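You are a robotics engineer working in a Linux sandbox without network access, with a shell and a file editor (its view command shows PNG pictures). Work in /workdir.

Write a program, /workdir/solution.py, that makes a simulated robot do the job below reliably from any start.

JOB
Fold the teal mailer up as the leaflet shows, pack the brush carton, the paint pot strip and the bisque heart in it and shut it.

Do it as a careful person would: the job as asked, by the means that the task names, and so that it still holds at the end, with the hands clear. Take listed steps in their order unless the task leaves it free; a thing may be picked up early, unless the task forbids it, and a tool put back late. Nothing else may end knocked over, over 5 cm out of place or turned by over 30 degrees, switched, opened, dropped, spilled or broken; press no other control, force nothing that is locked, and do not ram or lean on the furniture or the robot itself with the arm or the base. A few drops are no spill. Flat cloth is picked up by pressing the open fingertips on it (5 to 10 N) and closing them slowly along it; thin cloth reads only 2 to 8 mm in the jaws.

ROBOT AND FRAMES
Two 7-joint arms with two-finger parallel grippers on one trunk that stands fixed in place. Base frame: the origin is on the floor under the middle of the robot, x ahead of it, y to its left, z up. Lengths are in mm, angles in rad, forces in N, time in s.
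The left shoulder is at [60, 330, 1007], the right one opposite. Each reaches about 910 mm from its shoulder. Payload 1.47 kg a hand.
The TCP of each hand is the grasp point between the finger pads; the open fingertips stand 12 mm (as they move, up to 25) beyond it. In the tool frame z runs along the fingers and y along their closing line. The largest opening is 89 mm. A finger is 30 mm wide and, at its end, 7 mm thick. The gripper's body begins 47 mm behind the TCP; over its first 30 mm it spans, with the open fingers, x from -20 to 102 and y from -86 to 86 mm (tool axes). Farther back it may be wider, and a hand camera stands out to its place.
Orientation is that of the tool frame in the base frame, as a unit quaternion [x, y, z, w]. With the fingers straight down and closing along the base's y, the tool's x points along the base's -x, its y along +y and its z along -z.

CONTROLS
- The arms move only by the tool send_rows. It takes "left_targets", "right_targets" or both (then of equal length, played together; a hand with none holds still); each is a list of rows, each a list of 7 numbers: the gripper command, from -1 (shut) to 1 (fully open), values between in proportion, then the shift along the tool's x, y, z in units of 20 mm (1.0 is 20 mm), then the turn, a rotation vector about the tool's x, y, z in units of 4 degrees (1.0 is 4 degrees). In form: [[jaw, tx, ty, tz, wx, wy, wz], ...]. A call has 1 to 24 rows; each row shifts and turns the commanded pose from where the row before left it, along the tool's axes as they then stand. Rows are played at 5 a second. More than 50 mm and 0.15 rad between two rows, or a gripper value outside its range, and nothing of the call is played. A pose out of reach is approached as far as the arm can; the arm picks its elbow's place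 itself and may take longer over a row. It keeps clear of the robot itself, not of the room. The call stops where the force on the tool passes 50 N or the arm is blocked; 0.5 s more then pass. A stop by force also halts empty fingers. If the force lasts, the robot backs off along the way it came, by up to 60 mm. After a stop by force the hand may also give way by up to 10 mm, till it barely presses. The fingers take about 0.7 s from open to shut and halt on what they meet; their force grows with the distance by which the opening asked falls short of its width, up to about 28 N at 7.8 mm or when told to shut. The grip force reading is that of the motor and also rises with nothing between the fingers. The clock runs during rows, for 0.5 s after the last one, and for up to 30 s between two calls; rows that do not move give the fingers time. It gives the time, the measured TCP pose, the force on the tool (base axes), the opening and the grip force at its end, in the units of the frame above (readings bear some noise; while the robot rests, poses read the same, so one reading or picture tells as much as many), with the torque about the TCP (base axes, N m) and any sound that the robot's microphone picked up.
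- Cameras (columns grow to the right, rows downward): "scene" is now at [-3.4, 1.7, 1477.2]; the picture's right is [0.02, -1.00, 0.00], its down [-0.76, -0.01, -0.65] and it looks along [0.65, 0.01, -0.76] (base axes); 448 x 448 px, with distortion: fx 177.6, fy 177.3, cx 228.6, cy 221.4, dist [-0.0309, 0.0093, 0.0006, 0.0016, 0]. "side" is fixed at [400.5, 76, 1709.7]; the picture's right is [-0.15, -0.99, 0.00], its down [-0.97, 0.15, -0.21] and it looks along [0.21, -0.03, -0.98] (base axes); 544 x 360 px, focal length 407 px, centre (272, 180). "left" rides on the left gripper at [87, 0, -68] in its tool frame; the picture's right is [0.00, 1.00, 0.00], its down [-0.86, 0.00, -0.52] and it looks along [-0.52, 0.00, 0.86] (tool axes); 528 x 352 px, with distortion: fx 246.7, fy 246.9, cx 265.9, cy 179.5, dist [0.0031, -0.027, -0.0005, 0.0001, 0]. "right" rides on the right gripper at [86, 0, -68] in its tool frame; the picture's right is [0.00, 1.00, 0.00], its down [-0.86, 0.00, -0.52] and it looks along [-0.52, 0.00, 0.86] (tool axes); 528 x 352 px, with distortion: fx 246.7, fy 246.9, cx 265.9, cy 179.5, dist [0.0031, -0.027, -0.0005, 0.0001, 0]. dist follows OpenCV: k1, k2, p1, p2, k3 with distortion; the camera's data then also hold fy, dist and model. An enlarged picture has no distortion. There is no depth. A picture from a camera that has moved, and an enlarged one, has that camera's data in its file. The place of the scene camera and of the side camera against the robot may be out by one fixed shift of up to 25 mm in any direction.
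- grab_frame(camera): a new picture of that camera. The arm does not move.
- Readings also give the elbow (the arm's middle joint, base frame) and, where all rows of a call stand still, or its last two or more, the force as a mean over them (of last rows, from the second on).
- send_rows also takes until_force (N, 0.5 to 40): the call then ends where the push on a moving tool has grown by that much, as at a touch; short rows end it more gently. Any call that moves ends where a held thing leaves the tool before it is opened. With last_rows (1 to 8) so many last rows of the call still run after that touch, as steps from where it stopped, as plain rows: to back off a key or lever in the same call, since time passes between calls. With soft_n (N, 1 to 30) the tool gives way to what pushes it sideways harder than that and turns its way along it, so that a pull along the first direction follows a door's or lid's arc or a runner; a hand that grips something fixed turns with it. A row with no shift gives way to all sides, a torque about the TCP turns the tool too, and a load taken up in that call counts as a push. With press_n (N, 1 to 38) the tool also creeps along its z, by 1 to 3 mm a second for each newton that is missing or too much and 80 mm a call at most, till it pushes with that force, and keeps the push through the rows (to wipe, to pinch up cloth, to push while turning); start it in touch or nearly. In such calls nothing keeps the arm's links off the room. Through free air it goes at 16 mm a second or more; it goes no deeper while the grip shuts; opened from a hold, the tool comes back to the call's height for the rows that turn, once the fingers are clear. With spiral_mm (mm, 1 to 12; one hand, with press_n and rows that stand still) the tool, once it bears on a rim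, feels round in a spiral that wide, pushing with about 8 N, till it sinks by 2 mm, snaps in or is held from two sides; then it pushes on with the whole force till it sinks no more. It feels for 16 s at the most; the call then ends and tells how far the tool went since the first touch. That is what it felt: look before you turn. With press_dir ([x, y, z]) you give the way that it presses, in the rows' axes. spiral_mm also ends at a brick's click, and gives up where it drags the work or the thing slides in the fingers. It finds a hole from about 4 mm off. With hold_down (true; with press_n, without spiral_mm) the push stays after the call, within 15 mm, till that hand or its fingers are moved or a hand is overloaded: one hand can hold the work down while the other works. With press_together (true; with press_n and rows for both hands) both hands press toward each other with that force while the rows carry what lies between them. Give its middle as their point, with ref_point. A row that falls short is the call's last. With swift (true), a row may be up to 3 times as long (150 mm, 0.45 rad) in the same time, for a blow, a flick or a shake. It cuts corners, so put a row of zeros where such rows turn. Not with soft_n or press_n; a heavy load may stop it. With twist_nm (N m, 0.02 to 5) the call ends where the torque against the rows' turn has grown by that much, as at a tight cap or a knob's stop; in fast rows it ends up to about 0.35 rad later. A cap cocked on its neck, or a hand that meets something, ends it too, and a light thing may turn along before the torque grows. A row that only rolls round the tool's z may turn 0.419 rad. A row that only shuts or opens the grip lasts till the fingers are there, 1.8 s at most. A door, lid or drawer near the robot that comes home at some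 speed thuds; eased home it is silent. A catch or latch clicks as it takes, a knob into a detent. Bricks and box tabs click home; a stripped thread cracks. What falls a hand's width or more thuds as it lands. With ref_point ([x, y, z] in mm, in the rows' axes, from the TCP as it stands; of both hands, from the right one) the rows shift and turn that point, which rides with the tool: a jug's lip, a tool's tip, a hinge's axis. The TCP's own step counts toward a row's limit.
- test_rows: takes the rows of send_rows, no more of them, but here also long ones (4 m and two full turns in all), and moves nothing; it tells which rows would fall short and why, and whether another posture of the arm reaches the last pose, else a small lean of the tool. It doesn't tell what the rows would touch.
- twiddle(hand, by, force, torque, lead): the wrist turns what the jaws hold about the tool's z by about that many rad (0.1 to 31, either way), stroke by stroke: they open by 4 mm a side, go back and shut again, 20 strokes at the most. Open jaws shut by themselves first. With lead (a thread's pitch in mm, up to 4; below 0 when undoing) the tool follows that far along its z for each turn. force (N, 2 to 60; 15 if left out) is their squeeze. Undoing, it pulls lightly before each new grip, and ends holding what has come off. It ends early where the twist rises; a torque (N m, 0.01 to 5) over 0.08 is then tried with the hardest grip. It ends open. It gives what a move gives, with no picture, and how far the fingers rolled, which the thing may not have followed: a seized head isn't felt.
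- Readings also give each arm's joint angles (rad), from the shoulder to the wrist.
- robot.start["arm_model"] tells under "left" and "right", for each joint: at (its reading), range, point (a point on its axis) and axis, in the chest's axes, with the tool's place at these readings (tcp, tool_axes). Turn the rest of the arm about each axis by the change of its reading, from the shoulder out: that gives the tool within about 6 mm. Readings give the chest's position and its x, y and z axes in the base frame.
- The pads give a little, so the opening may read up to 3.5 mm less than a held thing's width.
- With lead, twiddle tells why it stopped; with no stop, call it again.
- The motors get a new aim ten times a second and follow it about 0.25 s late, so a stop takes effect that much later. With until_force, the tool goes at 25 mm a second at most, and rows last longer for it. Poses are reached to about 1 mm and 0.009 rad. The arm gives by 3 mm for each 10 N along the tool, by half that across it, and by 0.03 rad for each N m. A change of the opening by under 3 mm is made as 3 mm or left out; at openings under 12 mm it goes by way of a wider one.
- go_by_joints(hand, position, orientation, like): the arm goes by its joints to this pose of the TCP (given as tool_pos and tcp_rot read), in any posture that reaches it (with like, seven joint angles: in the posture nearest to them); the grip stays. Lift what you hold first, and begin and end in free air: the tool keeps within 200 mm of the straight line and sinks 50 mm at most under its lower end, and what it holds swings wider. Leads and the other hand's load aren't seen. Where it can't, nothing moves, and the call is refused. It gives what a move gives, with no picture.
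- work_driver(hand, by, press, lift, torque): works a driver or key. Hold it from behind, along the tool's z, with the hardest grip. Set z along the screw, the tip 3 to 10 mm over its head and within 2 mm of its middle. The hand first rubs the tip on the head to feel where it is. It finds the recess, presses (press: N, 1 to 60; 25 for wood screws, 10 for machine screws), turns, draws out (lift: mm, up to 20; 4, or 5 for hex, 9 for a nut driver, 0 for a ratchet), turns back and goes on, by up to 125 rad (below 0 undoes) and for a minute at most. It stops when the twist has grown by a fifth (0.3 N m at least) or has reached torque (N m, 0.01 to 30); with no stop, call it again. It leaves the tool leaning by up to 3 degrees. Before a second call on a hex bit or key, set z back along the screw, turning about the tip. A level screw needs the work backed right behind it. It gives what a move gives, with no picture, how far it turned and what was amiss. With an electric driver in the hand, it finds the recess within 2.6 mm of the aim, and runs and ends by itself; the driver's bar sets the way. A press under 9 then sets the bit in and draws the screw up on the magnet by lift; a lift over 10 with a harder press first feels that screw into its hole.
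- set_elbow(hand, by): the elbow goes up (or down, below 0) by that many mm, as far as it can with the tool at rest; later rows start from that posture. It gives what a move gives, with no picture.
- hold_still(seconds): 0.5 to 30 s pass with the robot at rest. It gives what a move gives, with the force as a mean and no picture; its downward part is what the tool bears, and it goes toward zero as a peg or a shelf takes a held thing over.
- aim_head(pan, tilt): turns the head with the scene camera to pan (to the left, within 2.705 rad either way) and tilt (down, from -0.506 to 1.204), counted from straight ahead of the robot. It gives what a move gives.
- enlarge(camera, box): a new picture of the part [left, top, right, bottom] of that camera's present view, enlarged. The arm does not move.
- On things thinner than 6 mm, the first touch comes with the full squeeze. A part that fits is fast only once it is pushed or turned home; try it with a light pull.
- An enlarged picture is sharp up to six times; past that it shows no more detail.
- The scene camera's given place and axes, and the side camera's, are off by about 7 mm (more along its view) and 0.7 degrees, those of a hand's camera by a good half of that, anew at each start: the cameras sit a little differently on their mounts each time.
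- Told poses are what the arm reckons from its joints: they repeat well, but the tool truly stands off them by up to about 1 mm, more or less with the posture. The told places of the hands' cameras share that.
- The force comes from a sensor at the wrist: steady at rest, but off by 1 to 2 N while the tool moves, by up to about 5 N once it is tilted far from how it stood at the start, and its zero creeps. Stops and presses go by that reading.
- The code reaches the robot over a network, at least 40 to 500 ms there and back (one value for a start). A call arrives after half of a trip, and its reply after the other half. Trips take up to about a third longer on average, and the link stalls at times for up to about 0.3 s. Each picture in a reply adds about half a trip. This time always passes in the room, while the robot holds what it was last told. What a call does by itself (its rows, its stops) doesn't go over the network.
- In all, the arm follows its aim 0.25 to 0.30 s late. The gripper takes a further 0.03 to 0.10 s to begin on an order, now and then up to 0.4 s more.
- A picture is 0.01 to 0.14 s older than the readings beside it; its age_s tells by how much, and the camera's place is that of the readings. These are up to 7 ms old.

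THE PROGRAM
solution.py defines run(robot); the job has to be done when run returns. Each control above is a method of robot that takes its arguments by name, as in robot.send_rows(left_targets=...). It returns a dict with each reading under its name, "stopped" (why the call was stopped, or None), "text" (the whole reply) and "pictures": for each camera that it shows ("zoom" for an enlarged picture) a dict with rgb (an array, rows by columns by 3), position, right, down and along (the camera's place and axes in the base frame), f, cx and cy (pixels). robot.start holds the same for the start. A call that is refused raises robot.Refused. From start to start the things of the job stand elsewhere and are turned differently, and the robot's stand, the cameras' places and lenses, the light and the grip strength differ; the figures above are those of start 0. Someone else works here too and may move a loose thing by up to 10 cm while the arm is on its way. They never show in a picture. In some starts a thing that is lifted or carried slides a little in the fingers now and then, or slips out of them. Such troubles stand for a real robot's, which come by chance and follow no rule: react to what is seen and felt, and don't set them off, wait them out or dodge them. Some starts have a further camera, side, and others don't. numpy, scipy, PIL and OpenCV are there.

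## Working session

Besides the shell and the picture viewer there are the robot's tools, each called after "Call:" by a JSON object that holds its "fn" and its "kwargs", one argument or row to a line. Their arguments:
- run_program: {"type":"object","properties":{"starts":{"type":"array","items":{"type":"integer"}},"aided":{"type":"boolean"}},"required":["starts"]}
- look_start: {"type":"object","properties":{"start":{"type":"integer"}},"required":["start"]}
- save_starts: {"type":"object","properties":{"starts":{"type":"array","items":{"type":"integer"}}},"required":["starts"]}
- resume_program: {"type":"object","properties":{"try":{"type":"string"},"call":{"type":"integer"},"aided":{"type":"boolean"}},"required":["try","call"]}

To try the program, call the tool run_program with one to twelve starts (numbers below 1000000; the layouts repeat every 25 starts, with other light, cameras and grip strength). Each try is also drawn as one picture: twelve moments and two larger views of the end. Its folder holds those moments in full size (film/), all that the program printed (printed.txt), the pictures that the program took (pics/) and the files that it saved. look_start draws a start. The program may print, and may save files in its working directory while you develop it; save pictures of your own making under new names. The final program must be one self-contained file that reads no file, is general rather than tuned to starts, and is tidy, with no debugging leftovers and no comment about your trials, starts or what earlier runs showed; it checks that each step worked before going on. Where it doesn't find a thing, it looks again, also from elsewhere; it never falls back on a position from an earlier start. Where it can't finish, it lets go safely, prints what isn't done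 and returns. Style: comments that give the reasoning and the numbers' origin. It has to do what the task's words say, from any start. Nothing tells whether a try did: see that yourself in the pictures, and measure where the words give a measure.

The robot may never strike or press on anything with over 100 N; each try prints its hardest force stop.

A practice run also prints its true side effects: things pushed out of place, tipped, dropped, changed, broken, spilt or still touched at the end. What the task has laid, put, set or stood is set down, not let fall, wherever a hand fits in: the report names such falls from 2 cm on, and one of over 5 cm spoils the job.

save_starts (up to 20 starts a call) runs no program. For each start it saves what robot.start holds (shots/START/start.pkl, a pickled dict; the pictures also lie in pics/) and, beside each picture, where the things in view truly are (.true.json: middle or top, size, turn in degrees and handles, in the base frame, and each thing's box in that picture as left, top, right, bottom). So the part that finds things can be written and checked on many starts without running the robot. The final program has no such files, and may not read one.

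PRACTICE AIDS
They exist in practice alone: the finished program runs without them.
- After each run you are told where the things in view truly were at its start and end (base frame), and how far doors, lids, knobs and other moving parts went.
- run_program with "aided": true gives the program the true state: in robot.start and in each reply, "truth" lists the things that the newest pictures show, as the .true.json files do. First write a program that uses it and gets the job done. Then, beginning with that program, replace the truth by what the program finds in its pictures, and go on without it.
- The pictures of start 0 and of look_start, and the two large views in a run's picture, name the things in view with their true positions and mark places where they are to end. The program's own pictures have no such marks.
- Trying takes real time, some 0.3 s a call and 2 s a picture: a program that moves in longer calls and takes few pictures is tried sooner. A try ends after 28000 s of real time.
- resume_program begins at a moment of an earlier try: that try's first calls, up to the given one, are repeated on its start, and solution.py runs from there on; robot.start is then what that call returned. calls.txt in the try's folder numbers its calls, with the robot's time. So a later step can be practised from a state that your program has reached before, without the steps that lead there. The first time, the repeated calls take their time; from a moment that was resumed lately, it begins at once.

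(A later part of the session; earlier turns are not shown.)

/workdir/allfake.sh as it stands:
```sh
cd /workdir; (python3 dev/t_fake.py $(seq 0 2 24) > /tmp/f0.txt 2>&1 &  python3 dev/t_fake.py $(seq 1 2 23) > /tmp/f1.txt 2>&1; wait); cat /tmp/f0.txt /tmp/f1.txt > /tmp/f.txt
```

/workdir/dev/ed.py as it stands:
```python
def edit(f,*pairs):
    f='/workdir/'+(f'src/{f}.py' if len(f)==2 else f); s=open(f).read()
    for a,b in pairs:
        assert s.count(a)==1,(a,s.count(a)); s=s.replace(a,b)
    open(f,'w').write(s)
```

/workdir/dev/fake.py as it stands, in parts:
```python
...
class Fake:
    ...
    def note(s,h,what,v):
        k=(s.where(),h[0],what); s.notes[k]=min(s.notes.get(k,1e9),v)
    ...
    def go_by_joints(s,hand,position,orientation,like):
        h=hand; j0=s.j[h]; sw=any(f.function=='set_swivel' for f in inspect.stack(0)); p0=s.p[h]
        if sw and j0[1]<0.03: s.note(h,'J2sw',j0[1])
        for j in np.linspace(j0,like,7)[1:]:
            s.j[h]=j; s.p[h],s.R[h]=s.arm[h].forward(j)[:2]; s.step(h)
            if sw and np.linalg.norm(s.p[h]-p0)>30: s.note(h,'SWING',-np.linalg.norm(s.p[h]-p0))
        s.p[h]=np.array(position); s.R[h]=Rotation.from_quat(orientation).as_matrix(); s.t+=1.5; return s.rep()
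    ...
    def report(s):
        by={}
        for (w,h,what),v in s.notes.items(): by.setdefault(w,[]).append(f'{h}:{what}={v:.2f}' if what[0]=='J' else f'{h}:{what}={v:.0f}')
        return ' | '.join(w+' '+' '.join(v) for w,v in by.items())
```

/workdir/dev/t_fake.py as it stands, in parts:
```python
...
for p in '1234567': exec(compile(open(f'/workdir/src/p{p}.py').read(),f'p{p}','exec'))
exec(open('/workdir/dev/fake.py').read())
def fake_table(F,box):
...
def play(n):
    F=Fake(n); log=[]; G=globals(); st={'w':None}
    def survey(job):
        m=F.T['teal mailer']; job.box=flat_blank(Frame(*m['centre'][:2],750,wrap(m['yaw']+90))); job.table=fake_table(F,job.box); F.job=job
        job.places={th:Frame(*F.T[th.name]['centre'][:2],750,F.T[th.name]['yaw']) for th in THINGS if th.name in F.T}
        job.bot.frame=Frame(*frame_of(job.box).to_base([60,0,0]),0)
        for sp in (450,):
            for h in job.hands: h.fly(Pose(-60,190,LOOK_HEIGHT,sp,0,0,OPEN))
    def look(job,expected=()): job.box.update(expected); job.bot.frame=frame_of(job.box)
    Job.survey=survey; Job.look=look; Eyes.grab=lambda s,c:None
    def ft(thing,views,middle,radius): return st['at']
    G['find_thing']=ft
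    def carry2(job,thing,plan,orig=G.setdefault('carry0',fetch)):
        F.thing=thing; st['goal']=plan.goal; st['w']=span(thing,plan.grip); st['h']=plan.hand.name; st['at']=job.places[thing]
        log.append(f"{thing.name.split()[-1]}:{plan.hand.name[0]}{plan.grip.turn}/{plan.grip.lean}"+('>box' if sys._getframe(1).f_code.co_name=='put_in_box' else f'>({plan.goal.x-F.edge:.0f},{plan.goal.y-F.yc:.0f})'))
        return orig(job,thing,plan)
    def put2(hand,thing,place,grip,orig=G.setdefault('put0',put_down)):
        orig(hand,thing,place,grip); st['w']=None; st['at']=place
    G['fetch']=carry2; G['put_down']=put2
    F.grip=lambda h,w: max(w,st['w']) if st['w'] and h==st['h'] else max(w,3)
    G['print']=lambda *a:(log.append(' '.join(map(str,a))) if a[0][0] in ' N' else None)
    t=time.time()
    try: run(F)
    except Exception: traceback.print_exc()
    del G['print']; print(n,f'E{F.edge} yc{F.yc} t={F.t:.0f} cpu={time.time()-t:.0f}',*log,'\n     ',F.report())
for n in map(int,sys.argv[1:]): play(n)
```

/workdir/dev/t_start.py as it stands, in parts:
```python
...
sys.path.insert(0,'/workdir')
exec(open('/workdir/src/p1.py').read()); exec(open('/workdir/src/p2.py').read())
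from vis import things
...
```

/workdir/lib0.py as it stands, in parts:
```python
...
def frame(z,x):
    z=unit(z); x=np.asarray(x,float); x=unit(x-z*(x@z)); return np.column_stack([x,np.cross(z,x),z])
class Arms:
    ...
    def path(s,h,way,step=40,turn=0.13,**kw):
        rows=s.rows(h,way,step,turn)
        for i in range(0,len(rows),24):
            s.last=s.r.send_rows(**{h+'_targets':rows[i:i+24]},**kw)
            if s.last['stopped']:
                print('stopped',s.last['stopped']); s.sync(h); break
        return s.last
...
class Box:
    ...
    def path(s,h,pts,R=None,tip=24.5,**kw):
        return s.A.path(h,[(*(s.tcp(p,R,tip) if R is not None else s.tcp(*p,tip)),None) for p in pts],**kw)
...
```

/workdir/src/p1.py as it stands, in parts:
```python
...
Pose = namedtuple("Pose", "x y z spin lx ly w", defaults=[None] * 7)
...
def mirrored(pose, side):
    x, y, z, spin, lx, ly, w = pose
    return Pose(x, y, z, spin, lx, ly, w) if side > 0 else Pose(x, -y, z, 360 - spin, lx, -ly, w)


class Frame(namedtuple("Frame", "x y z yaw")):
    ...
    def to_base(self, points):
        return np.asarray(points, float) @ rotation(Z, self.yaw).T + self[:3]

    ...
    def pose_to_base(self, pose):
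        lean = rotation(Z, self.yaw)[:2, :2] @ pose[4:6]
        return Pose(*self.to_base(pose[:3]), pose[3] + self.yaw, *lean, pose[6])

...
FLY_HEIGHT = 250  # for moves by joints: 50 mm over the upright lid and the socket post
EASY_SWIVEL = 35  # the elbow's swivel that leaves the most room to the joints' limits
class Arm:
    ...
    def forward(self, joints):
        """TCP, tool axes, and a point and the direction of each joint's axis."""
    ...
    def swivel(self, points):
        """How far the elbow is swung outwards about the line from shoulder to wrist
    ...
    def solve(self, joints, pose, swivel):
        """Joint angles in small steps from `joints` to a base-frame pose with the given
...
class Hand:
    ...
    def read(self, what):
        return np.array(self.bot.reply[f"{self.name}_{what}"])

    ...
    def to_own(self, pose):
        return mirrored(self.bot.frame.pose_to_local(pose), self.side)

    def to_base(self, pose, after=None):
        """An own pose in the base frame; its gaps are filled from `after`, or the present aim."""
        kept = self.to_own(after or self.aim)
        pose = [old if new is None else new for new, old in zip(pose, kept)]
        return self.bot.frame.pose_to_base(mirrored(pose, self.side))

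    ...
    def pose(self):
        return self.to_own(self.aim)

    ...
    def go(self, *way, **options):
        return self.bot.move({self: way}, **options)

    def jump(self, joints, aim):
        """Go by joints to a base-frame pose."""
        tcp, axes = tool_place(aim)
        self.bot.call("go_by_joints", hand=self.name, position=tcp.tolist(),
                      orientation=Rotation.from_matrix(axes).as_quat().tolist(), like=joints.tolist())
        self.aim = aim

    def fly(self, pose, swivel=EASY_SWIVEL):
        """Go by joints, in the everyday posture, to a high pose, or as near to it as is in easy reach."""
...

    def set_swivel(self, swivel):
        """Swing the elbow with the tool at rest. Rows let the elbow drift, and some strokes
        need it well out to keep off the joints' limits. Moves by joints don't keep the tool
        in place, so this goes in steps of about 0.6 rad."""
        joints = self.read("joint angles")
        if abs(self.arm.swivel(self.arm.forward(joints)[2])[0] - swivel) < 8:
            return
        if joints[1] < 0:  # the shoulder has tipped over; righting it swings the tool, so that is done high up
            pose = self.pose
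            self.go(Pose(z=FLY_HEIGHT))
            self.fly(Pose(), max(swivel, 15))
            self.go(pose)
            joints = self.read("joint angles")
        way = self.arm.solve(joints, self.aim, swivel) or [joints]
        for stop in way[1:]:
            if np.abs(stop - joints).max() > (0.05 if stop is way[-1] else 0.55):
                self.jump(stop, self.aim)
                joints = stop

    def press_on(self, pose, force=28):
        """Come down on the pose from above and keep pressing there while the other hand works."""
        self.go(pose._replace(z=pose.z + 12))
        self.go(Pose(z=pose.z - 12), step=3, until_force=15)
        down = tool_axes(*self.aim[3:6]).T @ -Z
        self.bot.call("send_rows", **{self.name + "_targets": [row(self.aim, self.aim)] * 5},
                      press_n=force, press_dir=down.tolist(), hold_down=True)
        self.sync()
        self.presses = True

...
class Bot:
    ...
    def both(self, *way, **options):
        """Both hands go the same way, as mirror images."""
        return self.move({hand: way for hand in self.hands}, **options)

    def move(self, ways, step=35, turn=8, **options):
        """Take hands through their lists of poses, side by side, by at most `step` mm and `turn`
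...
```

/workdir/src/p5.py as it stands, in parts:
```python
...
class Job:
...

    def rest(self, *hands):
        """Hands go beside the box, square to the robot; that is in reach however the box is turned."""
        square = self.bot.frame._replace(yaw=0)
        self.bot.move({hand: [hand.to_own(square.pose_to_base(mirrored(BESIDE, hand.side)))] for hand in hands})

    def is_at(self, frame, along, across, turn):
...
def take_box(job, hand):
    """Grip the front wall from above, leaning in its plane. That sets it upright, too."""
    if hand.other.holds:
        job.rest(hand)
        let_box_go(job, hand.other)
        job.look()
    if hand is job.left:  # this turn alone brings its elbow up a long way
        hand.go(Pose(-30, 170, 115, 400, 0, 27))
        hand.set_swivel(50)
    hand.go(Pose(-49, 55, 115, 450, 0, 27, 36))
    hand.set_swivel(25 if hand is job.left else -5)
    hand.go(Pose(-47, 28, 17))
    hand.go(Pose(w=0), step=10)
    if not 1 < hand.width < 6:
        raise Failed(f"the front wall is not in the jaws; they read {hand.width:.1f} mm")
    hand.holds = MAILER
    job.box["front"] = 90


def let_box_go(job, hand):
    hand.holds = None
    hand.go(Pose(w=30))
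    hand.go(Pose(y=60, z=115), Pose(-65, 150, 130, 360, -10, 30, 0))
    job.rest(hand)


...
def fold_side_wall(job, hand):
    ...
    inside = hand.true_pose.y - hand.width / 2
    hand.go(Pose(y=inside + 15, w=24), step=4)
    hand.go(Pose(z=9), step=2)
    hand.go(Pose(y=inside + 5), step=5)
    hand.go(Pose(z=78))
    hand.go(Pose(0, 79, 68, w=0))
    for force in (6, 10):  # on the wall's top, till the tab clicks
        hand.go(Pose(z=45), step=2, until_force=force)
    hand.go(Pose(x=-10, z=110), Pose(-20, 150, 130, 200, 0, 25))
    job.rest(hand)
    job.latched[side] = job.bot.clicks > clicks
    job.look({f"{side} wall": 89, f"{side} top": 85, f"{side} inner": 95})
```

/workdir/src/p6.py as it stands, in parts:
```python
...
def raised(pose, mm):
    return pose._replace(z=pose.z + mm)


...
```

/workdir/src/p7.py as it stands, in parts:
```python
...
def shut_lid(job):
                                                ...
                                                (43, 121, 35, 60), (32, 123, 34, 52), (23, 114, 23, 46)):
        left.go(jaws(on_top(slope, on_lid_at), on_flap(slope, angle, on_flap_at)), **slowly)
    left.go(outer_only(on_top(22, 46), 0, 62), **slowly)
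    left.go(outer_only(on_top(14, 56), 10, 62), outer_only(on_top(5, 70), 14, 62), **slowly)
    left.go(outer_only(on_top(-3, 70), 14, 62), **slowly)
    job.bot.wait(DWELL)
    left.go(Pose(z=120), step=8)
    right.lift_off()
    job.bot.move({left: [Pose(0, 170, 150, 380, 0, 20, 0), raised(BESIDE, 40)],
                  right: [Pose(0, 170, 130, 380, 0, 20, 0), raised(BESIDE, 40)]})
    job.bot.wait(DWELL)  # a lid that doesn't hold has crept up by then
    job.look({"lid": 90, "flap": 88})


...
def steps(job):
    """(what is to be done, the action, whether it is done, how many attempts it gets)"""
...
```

```bash
cd /workdir; pkill -f t_fake; python3 - <<'E'
import sys; sys.path.insert(0,'/workdir/dev')
from ed import edit
s=open('/workdir/src/p1.py').read()
a=s.index('    def set_swivel('); b=s.index('    def press_on(')
s=s[:a]+'''    def steer(self, swivel, pose=Pose()):
        """Go straight to a pose in free air, or stay, while the elbow swings to a given swivel.
        Rows let the elbow drift, and some strokes need it in a certain place to keep off the joints'
        limits. A move by joints bows out by 25 mm for 0.55 rad, so this goes in such steps."""
        joints, goal = self.read("joint angles"), self.to_base(pose)
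        if joints[1] < 0:  # the shoulder has tipped over; righting it swings the tool, so that is done high up
            here = self.pose
            self.go(Pose(z=FLY_HEIGHT))
            self.fly(Pose())
            self.go(here)
            joints = self.read("joint angles")
        now = self.arm.swivel(self.arm.forward(joints)[2])[0]
        way = [(joints, self.aim)]
        for *between, angle in np.linspace((*self.aim, now), (*goal[:6], self.aim.w, swivel), 9)[1:]:
            way += [(stop, Pose(*between)) for stop in self.arm.solve(way[-1][0], Pose(*between), angle) or ()]
        for stop, between in way:
            if np.abs(stop - joints)[:6].max() > (0.1 if stop is way[-1][0] else 0.5):
                self.jump(stop, between)
                joints = stop
        self.go(self.to_own(goal))

'''+s[b:]
open('/workdir/src/p1.py','w').write(s)
edit('p5',('''    def rest(self, *hands):
        """Hands go beside the box, square to the robot; that is in reach however the box is turned."""
        square = self.bot.frame._replace(yaw=0)
        self.bot.move({hand: [hand.to_own(square.pose_to_base(mirrored(BESIDE, hand.side)))] for hand in hands})
''','''    def rest(self, hand):
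        """A free hand goes beside the box, square to the robot; that is in reach however the box is turned."""
        if hand.pose.z < BESIDE.z - 20:
            hand.go(Pose(y=170, z=BESIDE.z))
        square = self.bot.frame._replace(yaw=0)
        hand.steer(EASY_SWIVEL, hand.to_own(square.pose_to_base(mirrored(BESIDE, hand.side))))
'''),
('''    if hand is job.left:  # this turn alone brings its elbow up a long way
        hand.go(Pose(-30, 170, 115, 400, 0, 27))
        hand.set_swivel(50)
    hand.go(Pose(-49, 55, 115, 450, 0, 27, 36))
    hand.set_swivel(25 if hand is job.left else -5)
''','''    hand.steer(25, Pose(-55, 55, 120, 450, 0, 27, 36))
    if hand is job.right:
        hand.steer(-5)
    hand.go(Pose(x=-49, z=100))
'''),
('''        job.rest(hand)
        hand.set_swivel(30)
        hand.go(LOW._replace(y=170, z=100))
        hand.set_swivel(60)
''','''        job.rest(hand)
        hand.steer(60, LOW._replace(y=170, z=100))
'''),
('''    job.rest(hand)
    hand.set_swivel(55 if hand is job.left else 35)
    hand.go(Pose(SIDE_X, 215, 90, 180, 0, 45, 0), Pose(y=225, z=30, ly=52))
''','''    job.rest(hand)
    hand.steer(55 if hand is job.left else 35, Pose(SIDE_X, 215, 100, 180, 0, 45, 0))
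    hand.go(Pose(y=225, z=30, ly=52))
'''),
('''    hand.go(Pose(y=60, z=115), Pose(-65, 150, 130, 360, -10, 30, 0))
''','''    hand.go(Pose(y=60, z=115), Pose(-65, 150, 130))
'''),
('''    hand.go(Pose(x=-10, z=110), Pose(-20, 150, 130, 200, 0, 25))
''','''    hand.go(Pose(x=-10, z=110), Pose(-20, 150, 130))
'''))
edit('p7',('''    job.bot.move({left: [Pose(0, 170, 150, 380, 0, 20, 0), raised(BESIDE, 40)],
                  right: [Pose(0, 170, 130, 380, 0, 20, 0), raised(BESIDE, 40)]})
''','''    job.bot.both(Pose(0, 170, 140, 450, 0, 10, 0))
    for hand in job.hands:
        job.rest(hand)
'''))
E
sed -i 's/set_swivel(/steer(/' src/p[567].py; sed -i "s/set_swivel/steer/g" dev/fake.py
python3 - <<'E'
import sys; sys.path.insert(0,'/workdir/dev')
from ed import edit
edit('dev/fake.py',("            if sw and np.linalg.norm(s.p[h]-p0)>30: s.note(h,'SWING',-np.linalg.norm(s.p[h]-p0))","            d=np.linalg.norm(np.linspace(p0,position,20)-s.p[h],axis=1).min()\n            if sw and d>30: s.note(h,'SWING',-d)"),("skip={","skip={'rest',"))
edit('dev/t_fake.py',("'\\n     ',F.report())","'\\n     ',F.report(),flush=True)"))
E
export OMP_NUM_THREADS=1 OPENBLAS_NUM_THREADS=1; (timeout 200 python3 dev/t_fake.py 0 3 19 22 > /tmp/a.txt & timeout 200 python3 dev/t_fake.py 5 12 24 7; wait; cat /tmp/a.txt) | cut -c1-600
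```

```text
5 E430.0 yc-2.0 t=702 cpu=14 strip:l0/-12>(342,242) carton:r90/12>box strip:l0/-12>(126,266) strip:l90/12>box heart:r180/12>box 
      come_low:365 r:J7=-0.63 | come_low:366 r:J7=0.02 | fold_front_ear:374 r:J7=0.02 | fold_front_ear:375 r:J7=0.02 | fold_front_ear:377 r:J7=0.07 | fold_front_ear:378 r:J7=0.07 | fold_back_ear:390 r:J7=0.12 | fold_back_ear:391 r:J7=0.17 | fold_back_ear:392 r:J7=0.14 | fold_back_ear:394 r:J7=0.16 | fold_back_ear:399 r:J7=0.19 | fold_back_ear:400 r:J7=0.12 | fold_side_wall:424 r:J7=0.19 | fold_side_wall:425 r:J7=-0.07 | fold_side_wall:426 r:J7=0.02 r:NEAR=255 l:J7=0.02 | fold_side_wall:428 r:J7=0.02 r:NEAR=263 l:J7=0.04 | fold_side_wall:429 r:J7=0.04 l:J7=0.08 | fold_side_wall:430 r:J7=0.06 l:
12 E430.0 yc48.0 t=667 cpu=12 strip:l0/0>(342,240) carton:r90/12>box strip:l270/12>box heart:r0/12>box 
      come_low:365 r:J7=-0.94 | come_low:366 r:J7=0.02 | fold_front_ear:374 r:J7=0.02 | fold_front_ear:375 r:J7=0.02 | fold_front_ear:377 r:J7=0.08 | fold_front_ear:378 r:J7=0.07 | fold_back_ear:390 r:J7=0.12 | fold_back_ear:391 r:J7=0.18 | fold_back_ear:392 r:J7=0.15 | fold_back_ear:394 r:J7=0.18 | fold_back_ear:400 r:J7=0.12 | fold_side_wall:424 r:J7=0.18 | take_box:311 r:J7=-0.08 | take_box:313 r:J7=0.08 | fold_side_wall:426 l:J7=0.02 | fold_side_wall:428 l:J7=0.04 | fold_side_wall:429 l:J7=0.08 | fold_side_wall:430 l:J7=0.09 | fetch:188 r:J7=0.19 | fetch:202 r:J7=0.19 | fetch:203 r:J7=0.18
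24 E480 yc98 t=671 cpu=13 carton:r90/12>box strip:l0/24>(76,262) strip:l90/12>box heart:r270/12>box 
      come_low:365 r:J7=-1.12 r:J5=0.13 | come_low:366 r:J7=0.02 | fold_front_ear:374 r:J7=0.02 | fold_front_ear:375 r:J7=0.02 | fold_front_ear:377 r:J7=0.10 | fold_front_ear:378 r:J7=0.09 | fold_back_ear:390 r:J7=0.13 | fold_back_ear:392 r:J7=0.18 | fold_back_ear:400 r:J7=0.13 | fold_side_wall:424 r:J7=0.17 | take_box:311 r:J7=-0.08 | take_box:313 r:J7=0.08 | fold_side_wall:425 l:J7=0.09 | fold_side_wall:426 l:J7=0.02 | fold_side_wall:428 l:J7=0.03 | fold_side_wall:429 l:J7=0.08 | fold_side_wall:430 l:J7=0.09 | fetch:213 r:BOX=12 l:BOX=1 | fetch:188 l:BOX=2 | fetch:202 l:BOX=6 | fetch:203 l:B
7 E480.0 yc98.0 t=729 cpu=15 strip:l90/-12>(316,214) carton:r90/12>box strip:l90/-12>(76,238) strip:l270/12>box heart:r270/-24>(76,-122) heart:r90/12>box 
      come_low:365 r:J7=-1.12 r:J5=0.13 | come_low:366 r:J7=0.02 | fold_front_ear:374 r:J7=0.02 | fold_front_ear:375 r:J7=0.02 | fold_front_ear:377 r:J7=0.10 | fold_front_ear:378 r:J7=0.09 | fold_back_ear:390 r:J7=0.13 | fold_back_ear:392 r:J7=0.18 | fold_back_ear:400 r:J7=0.13 | fold_side_wall:424 r:J7=0.17 | take_box:311 r:J7=-0.08 | take_box:313 r:J7=0.08 | fold_side_wall:425 l:J7=0.09 | fold_side_wall:426 l:J7=0.02 | fold_side_wall:428 l:J7=0.03 | fold_side_wall:429 l:J7=0.08 | fold_side_wall:430 l:J7=0.09 | shut_lid:137 l:J2sw=-0.37 l:SWING=-112
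0 E480.0 yc98.0 t=717 cpu=14 carton:r90/0>(76,-290) strip:l90/12>(316,214) carton:r90/12>box strip:l270/-12>(76,238) strip:l90/12>box heart:r0/12>box 
      come_low:365 r:J7=-1.12 r:J5=0.13 | come_low:366 r:J7=0.02 | fold_front_ear:374 r:J7=0.02 | fold_front_ear:375 r:J7=0.02 | fold_front_ear:377 r:J7=0.10 | fold_front_ear:378 r:J7=0.09 | fold_back_ear:390 r:J7=0.13 | fold_back_ear:392 r:J7=0.18 | fold_back_ear:400 r:J7=0.13 | fold_side_wall:424 r:J7=0.17 | take_box:311 r:J7=-0.08 | take_box:313 r:J7=0.08 | fold_side_wall:425 l:J7=0.09 | fold_side_wall:426 l:J7=0.02 | fold_side_wall:428 l:J7=0.03 | fold_side_wall:429 l:J7=0.08 | fold_side_wall:430 l:J7=0.09 | shut_lid:137 l:J2sw=-0.37 l:SWING=-112
3 E430.0 yc148.0 t=657 cpu=12 strip:l0/0>(342,236) carton:r270/12>box strip:l90/12>box heart:r315/12>box 
      lift_front_wall:270 l:J7=0.19 | come_low:365 r:J7=-1.90 r:J5=-0.66 | come_low:366 r:J7=0.02 | fold_front_ear:374 r:J7=0.02 | fold_front_ear:375 r:J7=0.02 | fold_front_ear:377 r:J7=0.10 | fold_front_ear:378 r:J7=0.08 | fold_back_ear:390 r:J7=0.13 | fold_back_ear:392 r:J7=0.18 | fold_back_ear:400 r:J7=0.12 | fold_side_wall:424 r:J7=0.15 | fold_side_wall:426 r:ARMPOST=7 l:J7=0.02 | fold_side_wall:428 r:ARMPOST=7 l:J7=0.03 | fold_side_wall:429 r:ARMPOST=9 l:J7=0.08 | fold_side_wall:430 r:ARMPOST=14 l:J7=0.09 | take_box:311 r:J7=-0.18 | take_box:313 r:J7=0.08 | fold_side_wall:425 l:J7=0.02 | 
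19 E480.0 yc-2.0 t=704 cpu=15 strip:l270/-12>(316,266) carton:r90/12>box strip:l90/12>(76,266) strip:l90/12>box heart:r0/24>(76,-94) heart:r0/12>box 
      come_low:365 r:J7=-0.51 | come_low:366 r:J7=0.02 | fold_front_ear:374 r:J7=0.02 | fold_front_ear:375 r:J7=0.02 | fold_front_ear:377 r:J7=0.08 | fold_front_ear:378 r:J7=0.08 | fold_back_ear:390 r:J7=0.13 | fold_back_ear:391 r:J7=0.19 | fold_back_ear:392 r:J7=0.16 | fold_back_ear:394 r:J7=0.18 | fold_back_ear:400 r:J7=0.13 | fold_side_wall:424 r:J7=0.20 | fold_side_wall:425 r:J7=-0.02 | fold_side_wall:426 r:J7=0.02 l:J7=0.05 | fold_side_wall:428 r:J7=0.02 l:J7=0.06 | fold_side_wall:429 r:J7=0.04 l:J7=0.11 | fold_side_wall:430 r:J7=0.06 l:J7=0.12 | fold_side_wall:432 r:J7=0.14 | take_box:31
22 E430.0 yc148.0 t=707 cpu=13 strip:l0/0>(342,236) carton:r270/12>box strip:l270/12>box heart:r270/12>box 
      drag_by_pressing:174 r:J7=0.08 | drag_by_pressing:176 r:J7=0.08 | drag_by_pressing:177 r:J7=0.10 | lift_front_wall:270 l:J7=0.19 | come_low:365 r:J7=-1.89 r:J5=-0.65 | come_low:366 r:J7=0.02 | fold_front_ear:374 r:J7=0.02 | fold_front_ear:375 r:J7=0.02 | fold_front_ear:377 r:J7=0.10 | fold_front_ear:378 r:J7=0.08 | fold_back_ear:390 r:J7=0.13 | fold_back_ear:392 r:J7=0.18 | fold_back_ear:400 r:J7=0.12 | fold_side_wall:424 r:J7=0.15 | fold_side_wall:426 r:ARMPOST=7 l:J7=0.02 | fold_side_wall:428 r:ARMPOST=7 l:J7=0.03 | fold_side_wall:429 r:ARMPOST=9 l:J7=0.08 | fold_side_wall:430 r:ARMPOS
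```

```bash
cd /workdir; wc -l src/*.py dev/*.py; cat /tmp/bash_jobs.1000/0628beb5c613/stdout | tail -40
```

```text
   421 src/p1.py
   327 src/p2.py
    82 src/p3.py
   156 src/p4.py
   448 src/p5.py
   324 src/p6.py
   196 src/p7.py
     6 dev/cache.py
     5 dev/ed.py
   100 dev/fake.py
   783 dev/old_survey_solution.py
    11 dev/rec.py
    25 dev/replay.py
    24 dev/run_survey.py
    36 dev/t_fake.py
    18 dev/t_find.py
    15 dev/t_heart.py
    11 dev/t_items.py
    13 dev/t_jump.py
    13 dev/t_lv.py
    11 dev/t_map.py
    21 dev/t_start.py
    12 dev/t_tab.py
    14 dev/t_weak.py
  3072 total
1 E430.0 yc-2.0 t=679 cpu=13 carton:r0/0>(246,-238) carton:r90/12>box strip:l180/12>(126,266) strip:l270/12>box heart:r0/12>box 
      take_box:311 l:J2sw=-0.53 l:SWING=-140 | come_low:366 r:NEAR=254 | fold_side_wall:427 r:NEAR=255 | fold_side_wall:429 r:NEAR=264 | shut_lid:128 l:J7=0.10
3 E430.0 yc148.0 t=637 cpu=11 strip:l0/0>(342,236) carton:r270/12>box strip:l90/12>box heart:r315/12>box 
      lift_front_wall:268 l:J7=0.19 | take_box:311 l:J2sw=-0.43 l:SWING=-114 | fold_side_wall:427 l:J7=0.16 | fold_side_wall:429 l:J7=0.18 | fetch:213 l:J7=0.20 | look_in_box:274 r:J4straight=0.63
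5 E430.0 yc-2.0 t=697 cpu=13 strip:l0/-12>(342,242) carton:r90/12>box strip:l0/-12>(126,266) strip:l90/12>box heart:r180/12>box 
      take_box:311 l:J2sw=-0.53 l:SWING=-140 | come_low:366 r:NEAR=254 | fold_side_wall:427 r:NEAR=255 | fold_side_wall:429 r:NEAR=264 | fetch:213 r:LEAF=-7 | shut_lid:128 l:J7=0.10
7 E480.0 yc98.0 t=709 cpu=14 strip:l90/-12>(316,214) carton:r90/12>box strip:l90/-12>(76,238) strip:l270/12>box heart:r270/-24>(76,-122) heart:r90/12>box 
      take_box:311 l:J2sw=-0.37 l:SWING=-114 | shut_lid:135 l:J1=0.02
9 E430.0 yc-2.0 t=703 cpu=13 strip:l0/12>(342,242) carton:r90/12>box strip:l180/-12>(126,266) strip:l270/12>box heart:r0/12>box 
      fetch:187 l:J7=0.16 | take_box:311 l:J2sw=-0.53 l:SWING=-140 | come_low:366 r:NEAR=254 | fold_side_wall:427 r:NEAR=255 | fold_side_wall:429 r:NEAR=265 | shut_lid:128 l:J7=0.10
11 E430.0 yc48.0 t=643 cpu=11 strip:l0/0>(342,240) carton:r90/12>box strip:l270/12>box heart:r90/12>box 
      take_box:311 l:J2sw=-0.53 l:SWING=-140 | fold_side_wall:427 r:NEAR=269 | shut_lid:135 l:J1=0.15
13 E430.0 yc48.0 t=687 cpu=14 strip:l0/0>(342,240) carton:r90/12>box strip:l0/0>(126,240) strip:l270/12>box heart:r180/12>box 
      take_box:311 l:J2sw=-0.53 l:SWING=-140 | fold_side_wall:427 r:NEAR=269 | shut_lid:135 l:J1=0.15
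15 E430.0 yc98.0 t=644 cpu=12 strip:l0/0>(342,238) carton:r90/12>box strip:l270/12>box heart:r180/12>box 
      take_box:311 l:J2sw=-0.51 l:SWING=-130 | shut_lid:135 l:J1=0.02
17 E430.0 yc98.0 t=651 cpu=13 strip:l0/0>(342,238) carton:r90/12>box strip:l90/12>box heart:r180/12>box 
      drag_by_notches:147 r:J7=0.06 | drag_by_notches:149 r:J7=0.11 | take_box:311 l:J2sw=-0.50 l:SWING=-129 | shut_lid:135 l:J1=0.02
19 E480.0 yc-2.0 t=698 cpu=16 strip:l270/-12>(316,266) carton:r90/12>box strip:l90/12>(76,266) strip:l90/12>box heart:r0/24>(76,-94) heart:r0/12>box 
      take_box:311 l:J2sw=-0.39 l:SWING=-123 | withdraw:176 l:J7=0.08 | shut_lid:128 l:J7=0.14
21 E430.0 yc48.0 t=693 cpu=15 carton:r270/-24>(126,-120) carton:r90/12>box strip:l0/0>(126,240) strip:l270/12>box heart:r0/12>box 
      take_box:311 l:J2sw=-0.53 l:SWING=-140 | fold_side_wall:427 r:NEAR=269 | fetch:203 r:ARMPOST=14 | fetch:208 r:ARMPOST=14 | fetch:212 r:ARMPOST=22 | fetch:213 r:ITEMbi=11 | shut_lid:135 l:J1=0.15
23 E430.0 yc-2.0 t=685 cpu=15 strip:l0/0>(342,266) carton:r90/12>box strip:l0/0>(126,266) strip:l90/12>box heart:r45/12>box 
      put_down:222 l:J4straight=0.65 | take_box:311 l:J2sw=-0.53 l:SWING=-140 | come_low:366 r:NEAR=254 | fold_side_wall:427 r:NEAR=255 | fold_side_wall:429 r:NEAR=264 | fetch:188 l:J4straight=0.64 | shut_lid:128 l:J7=0.10
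```

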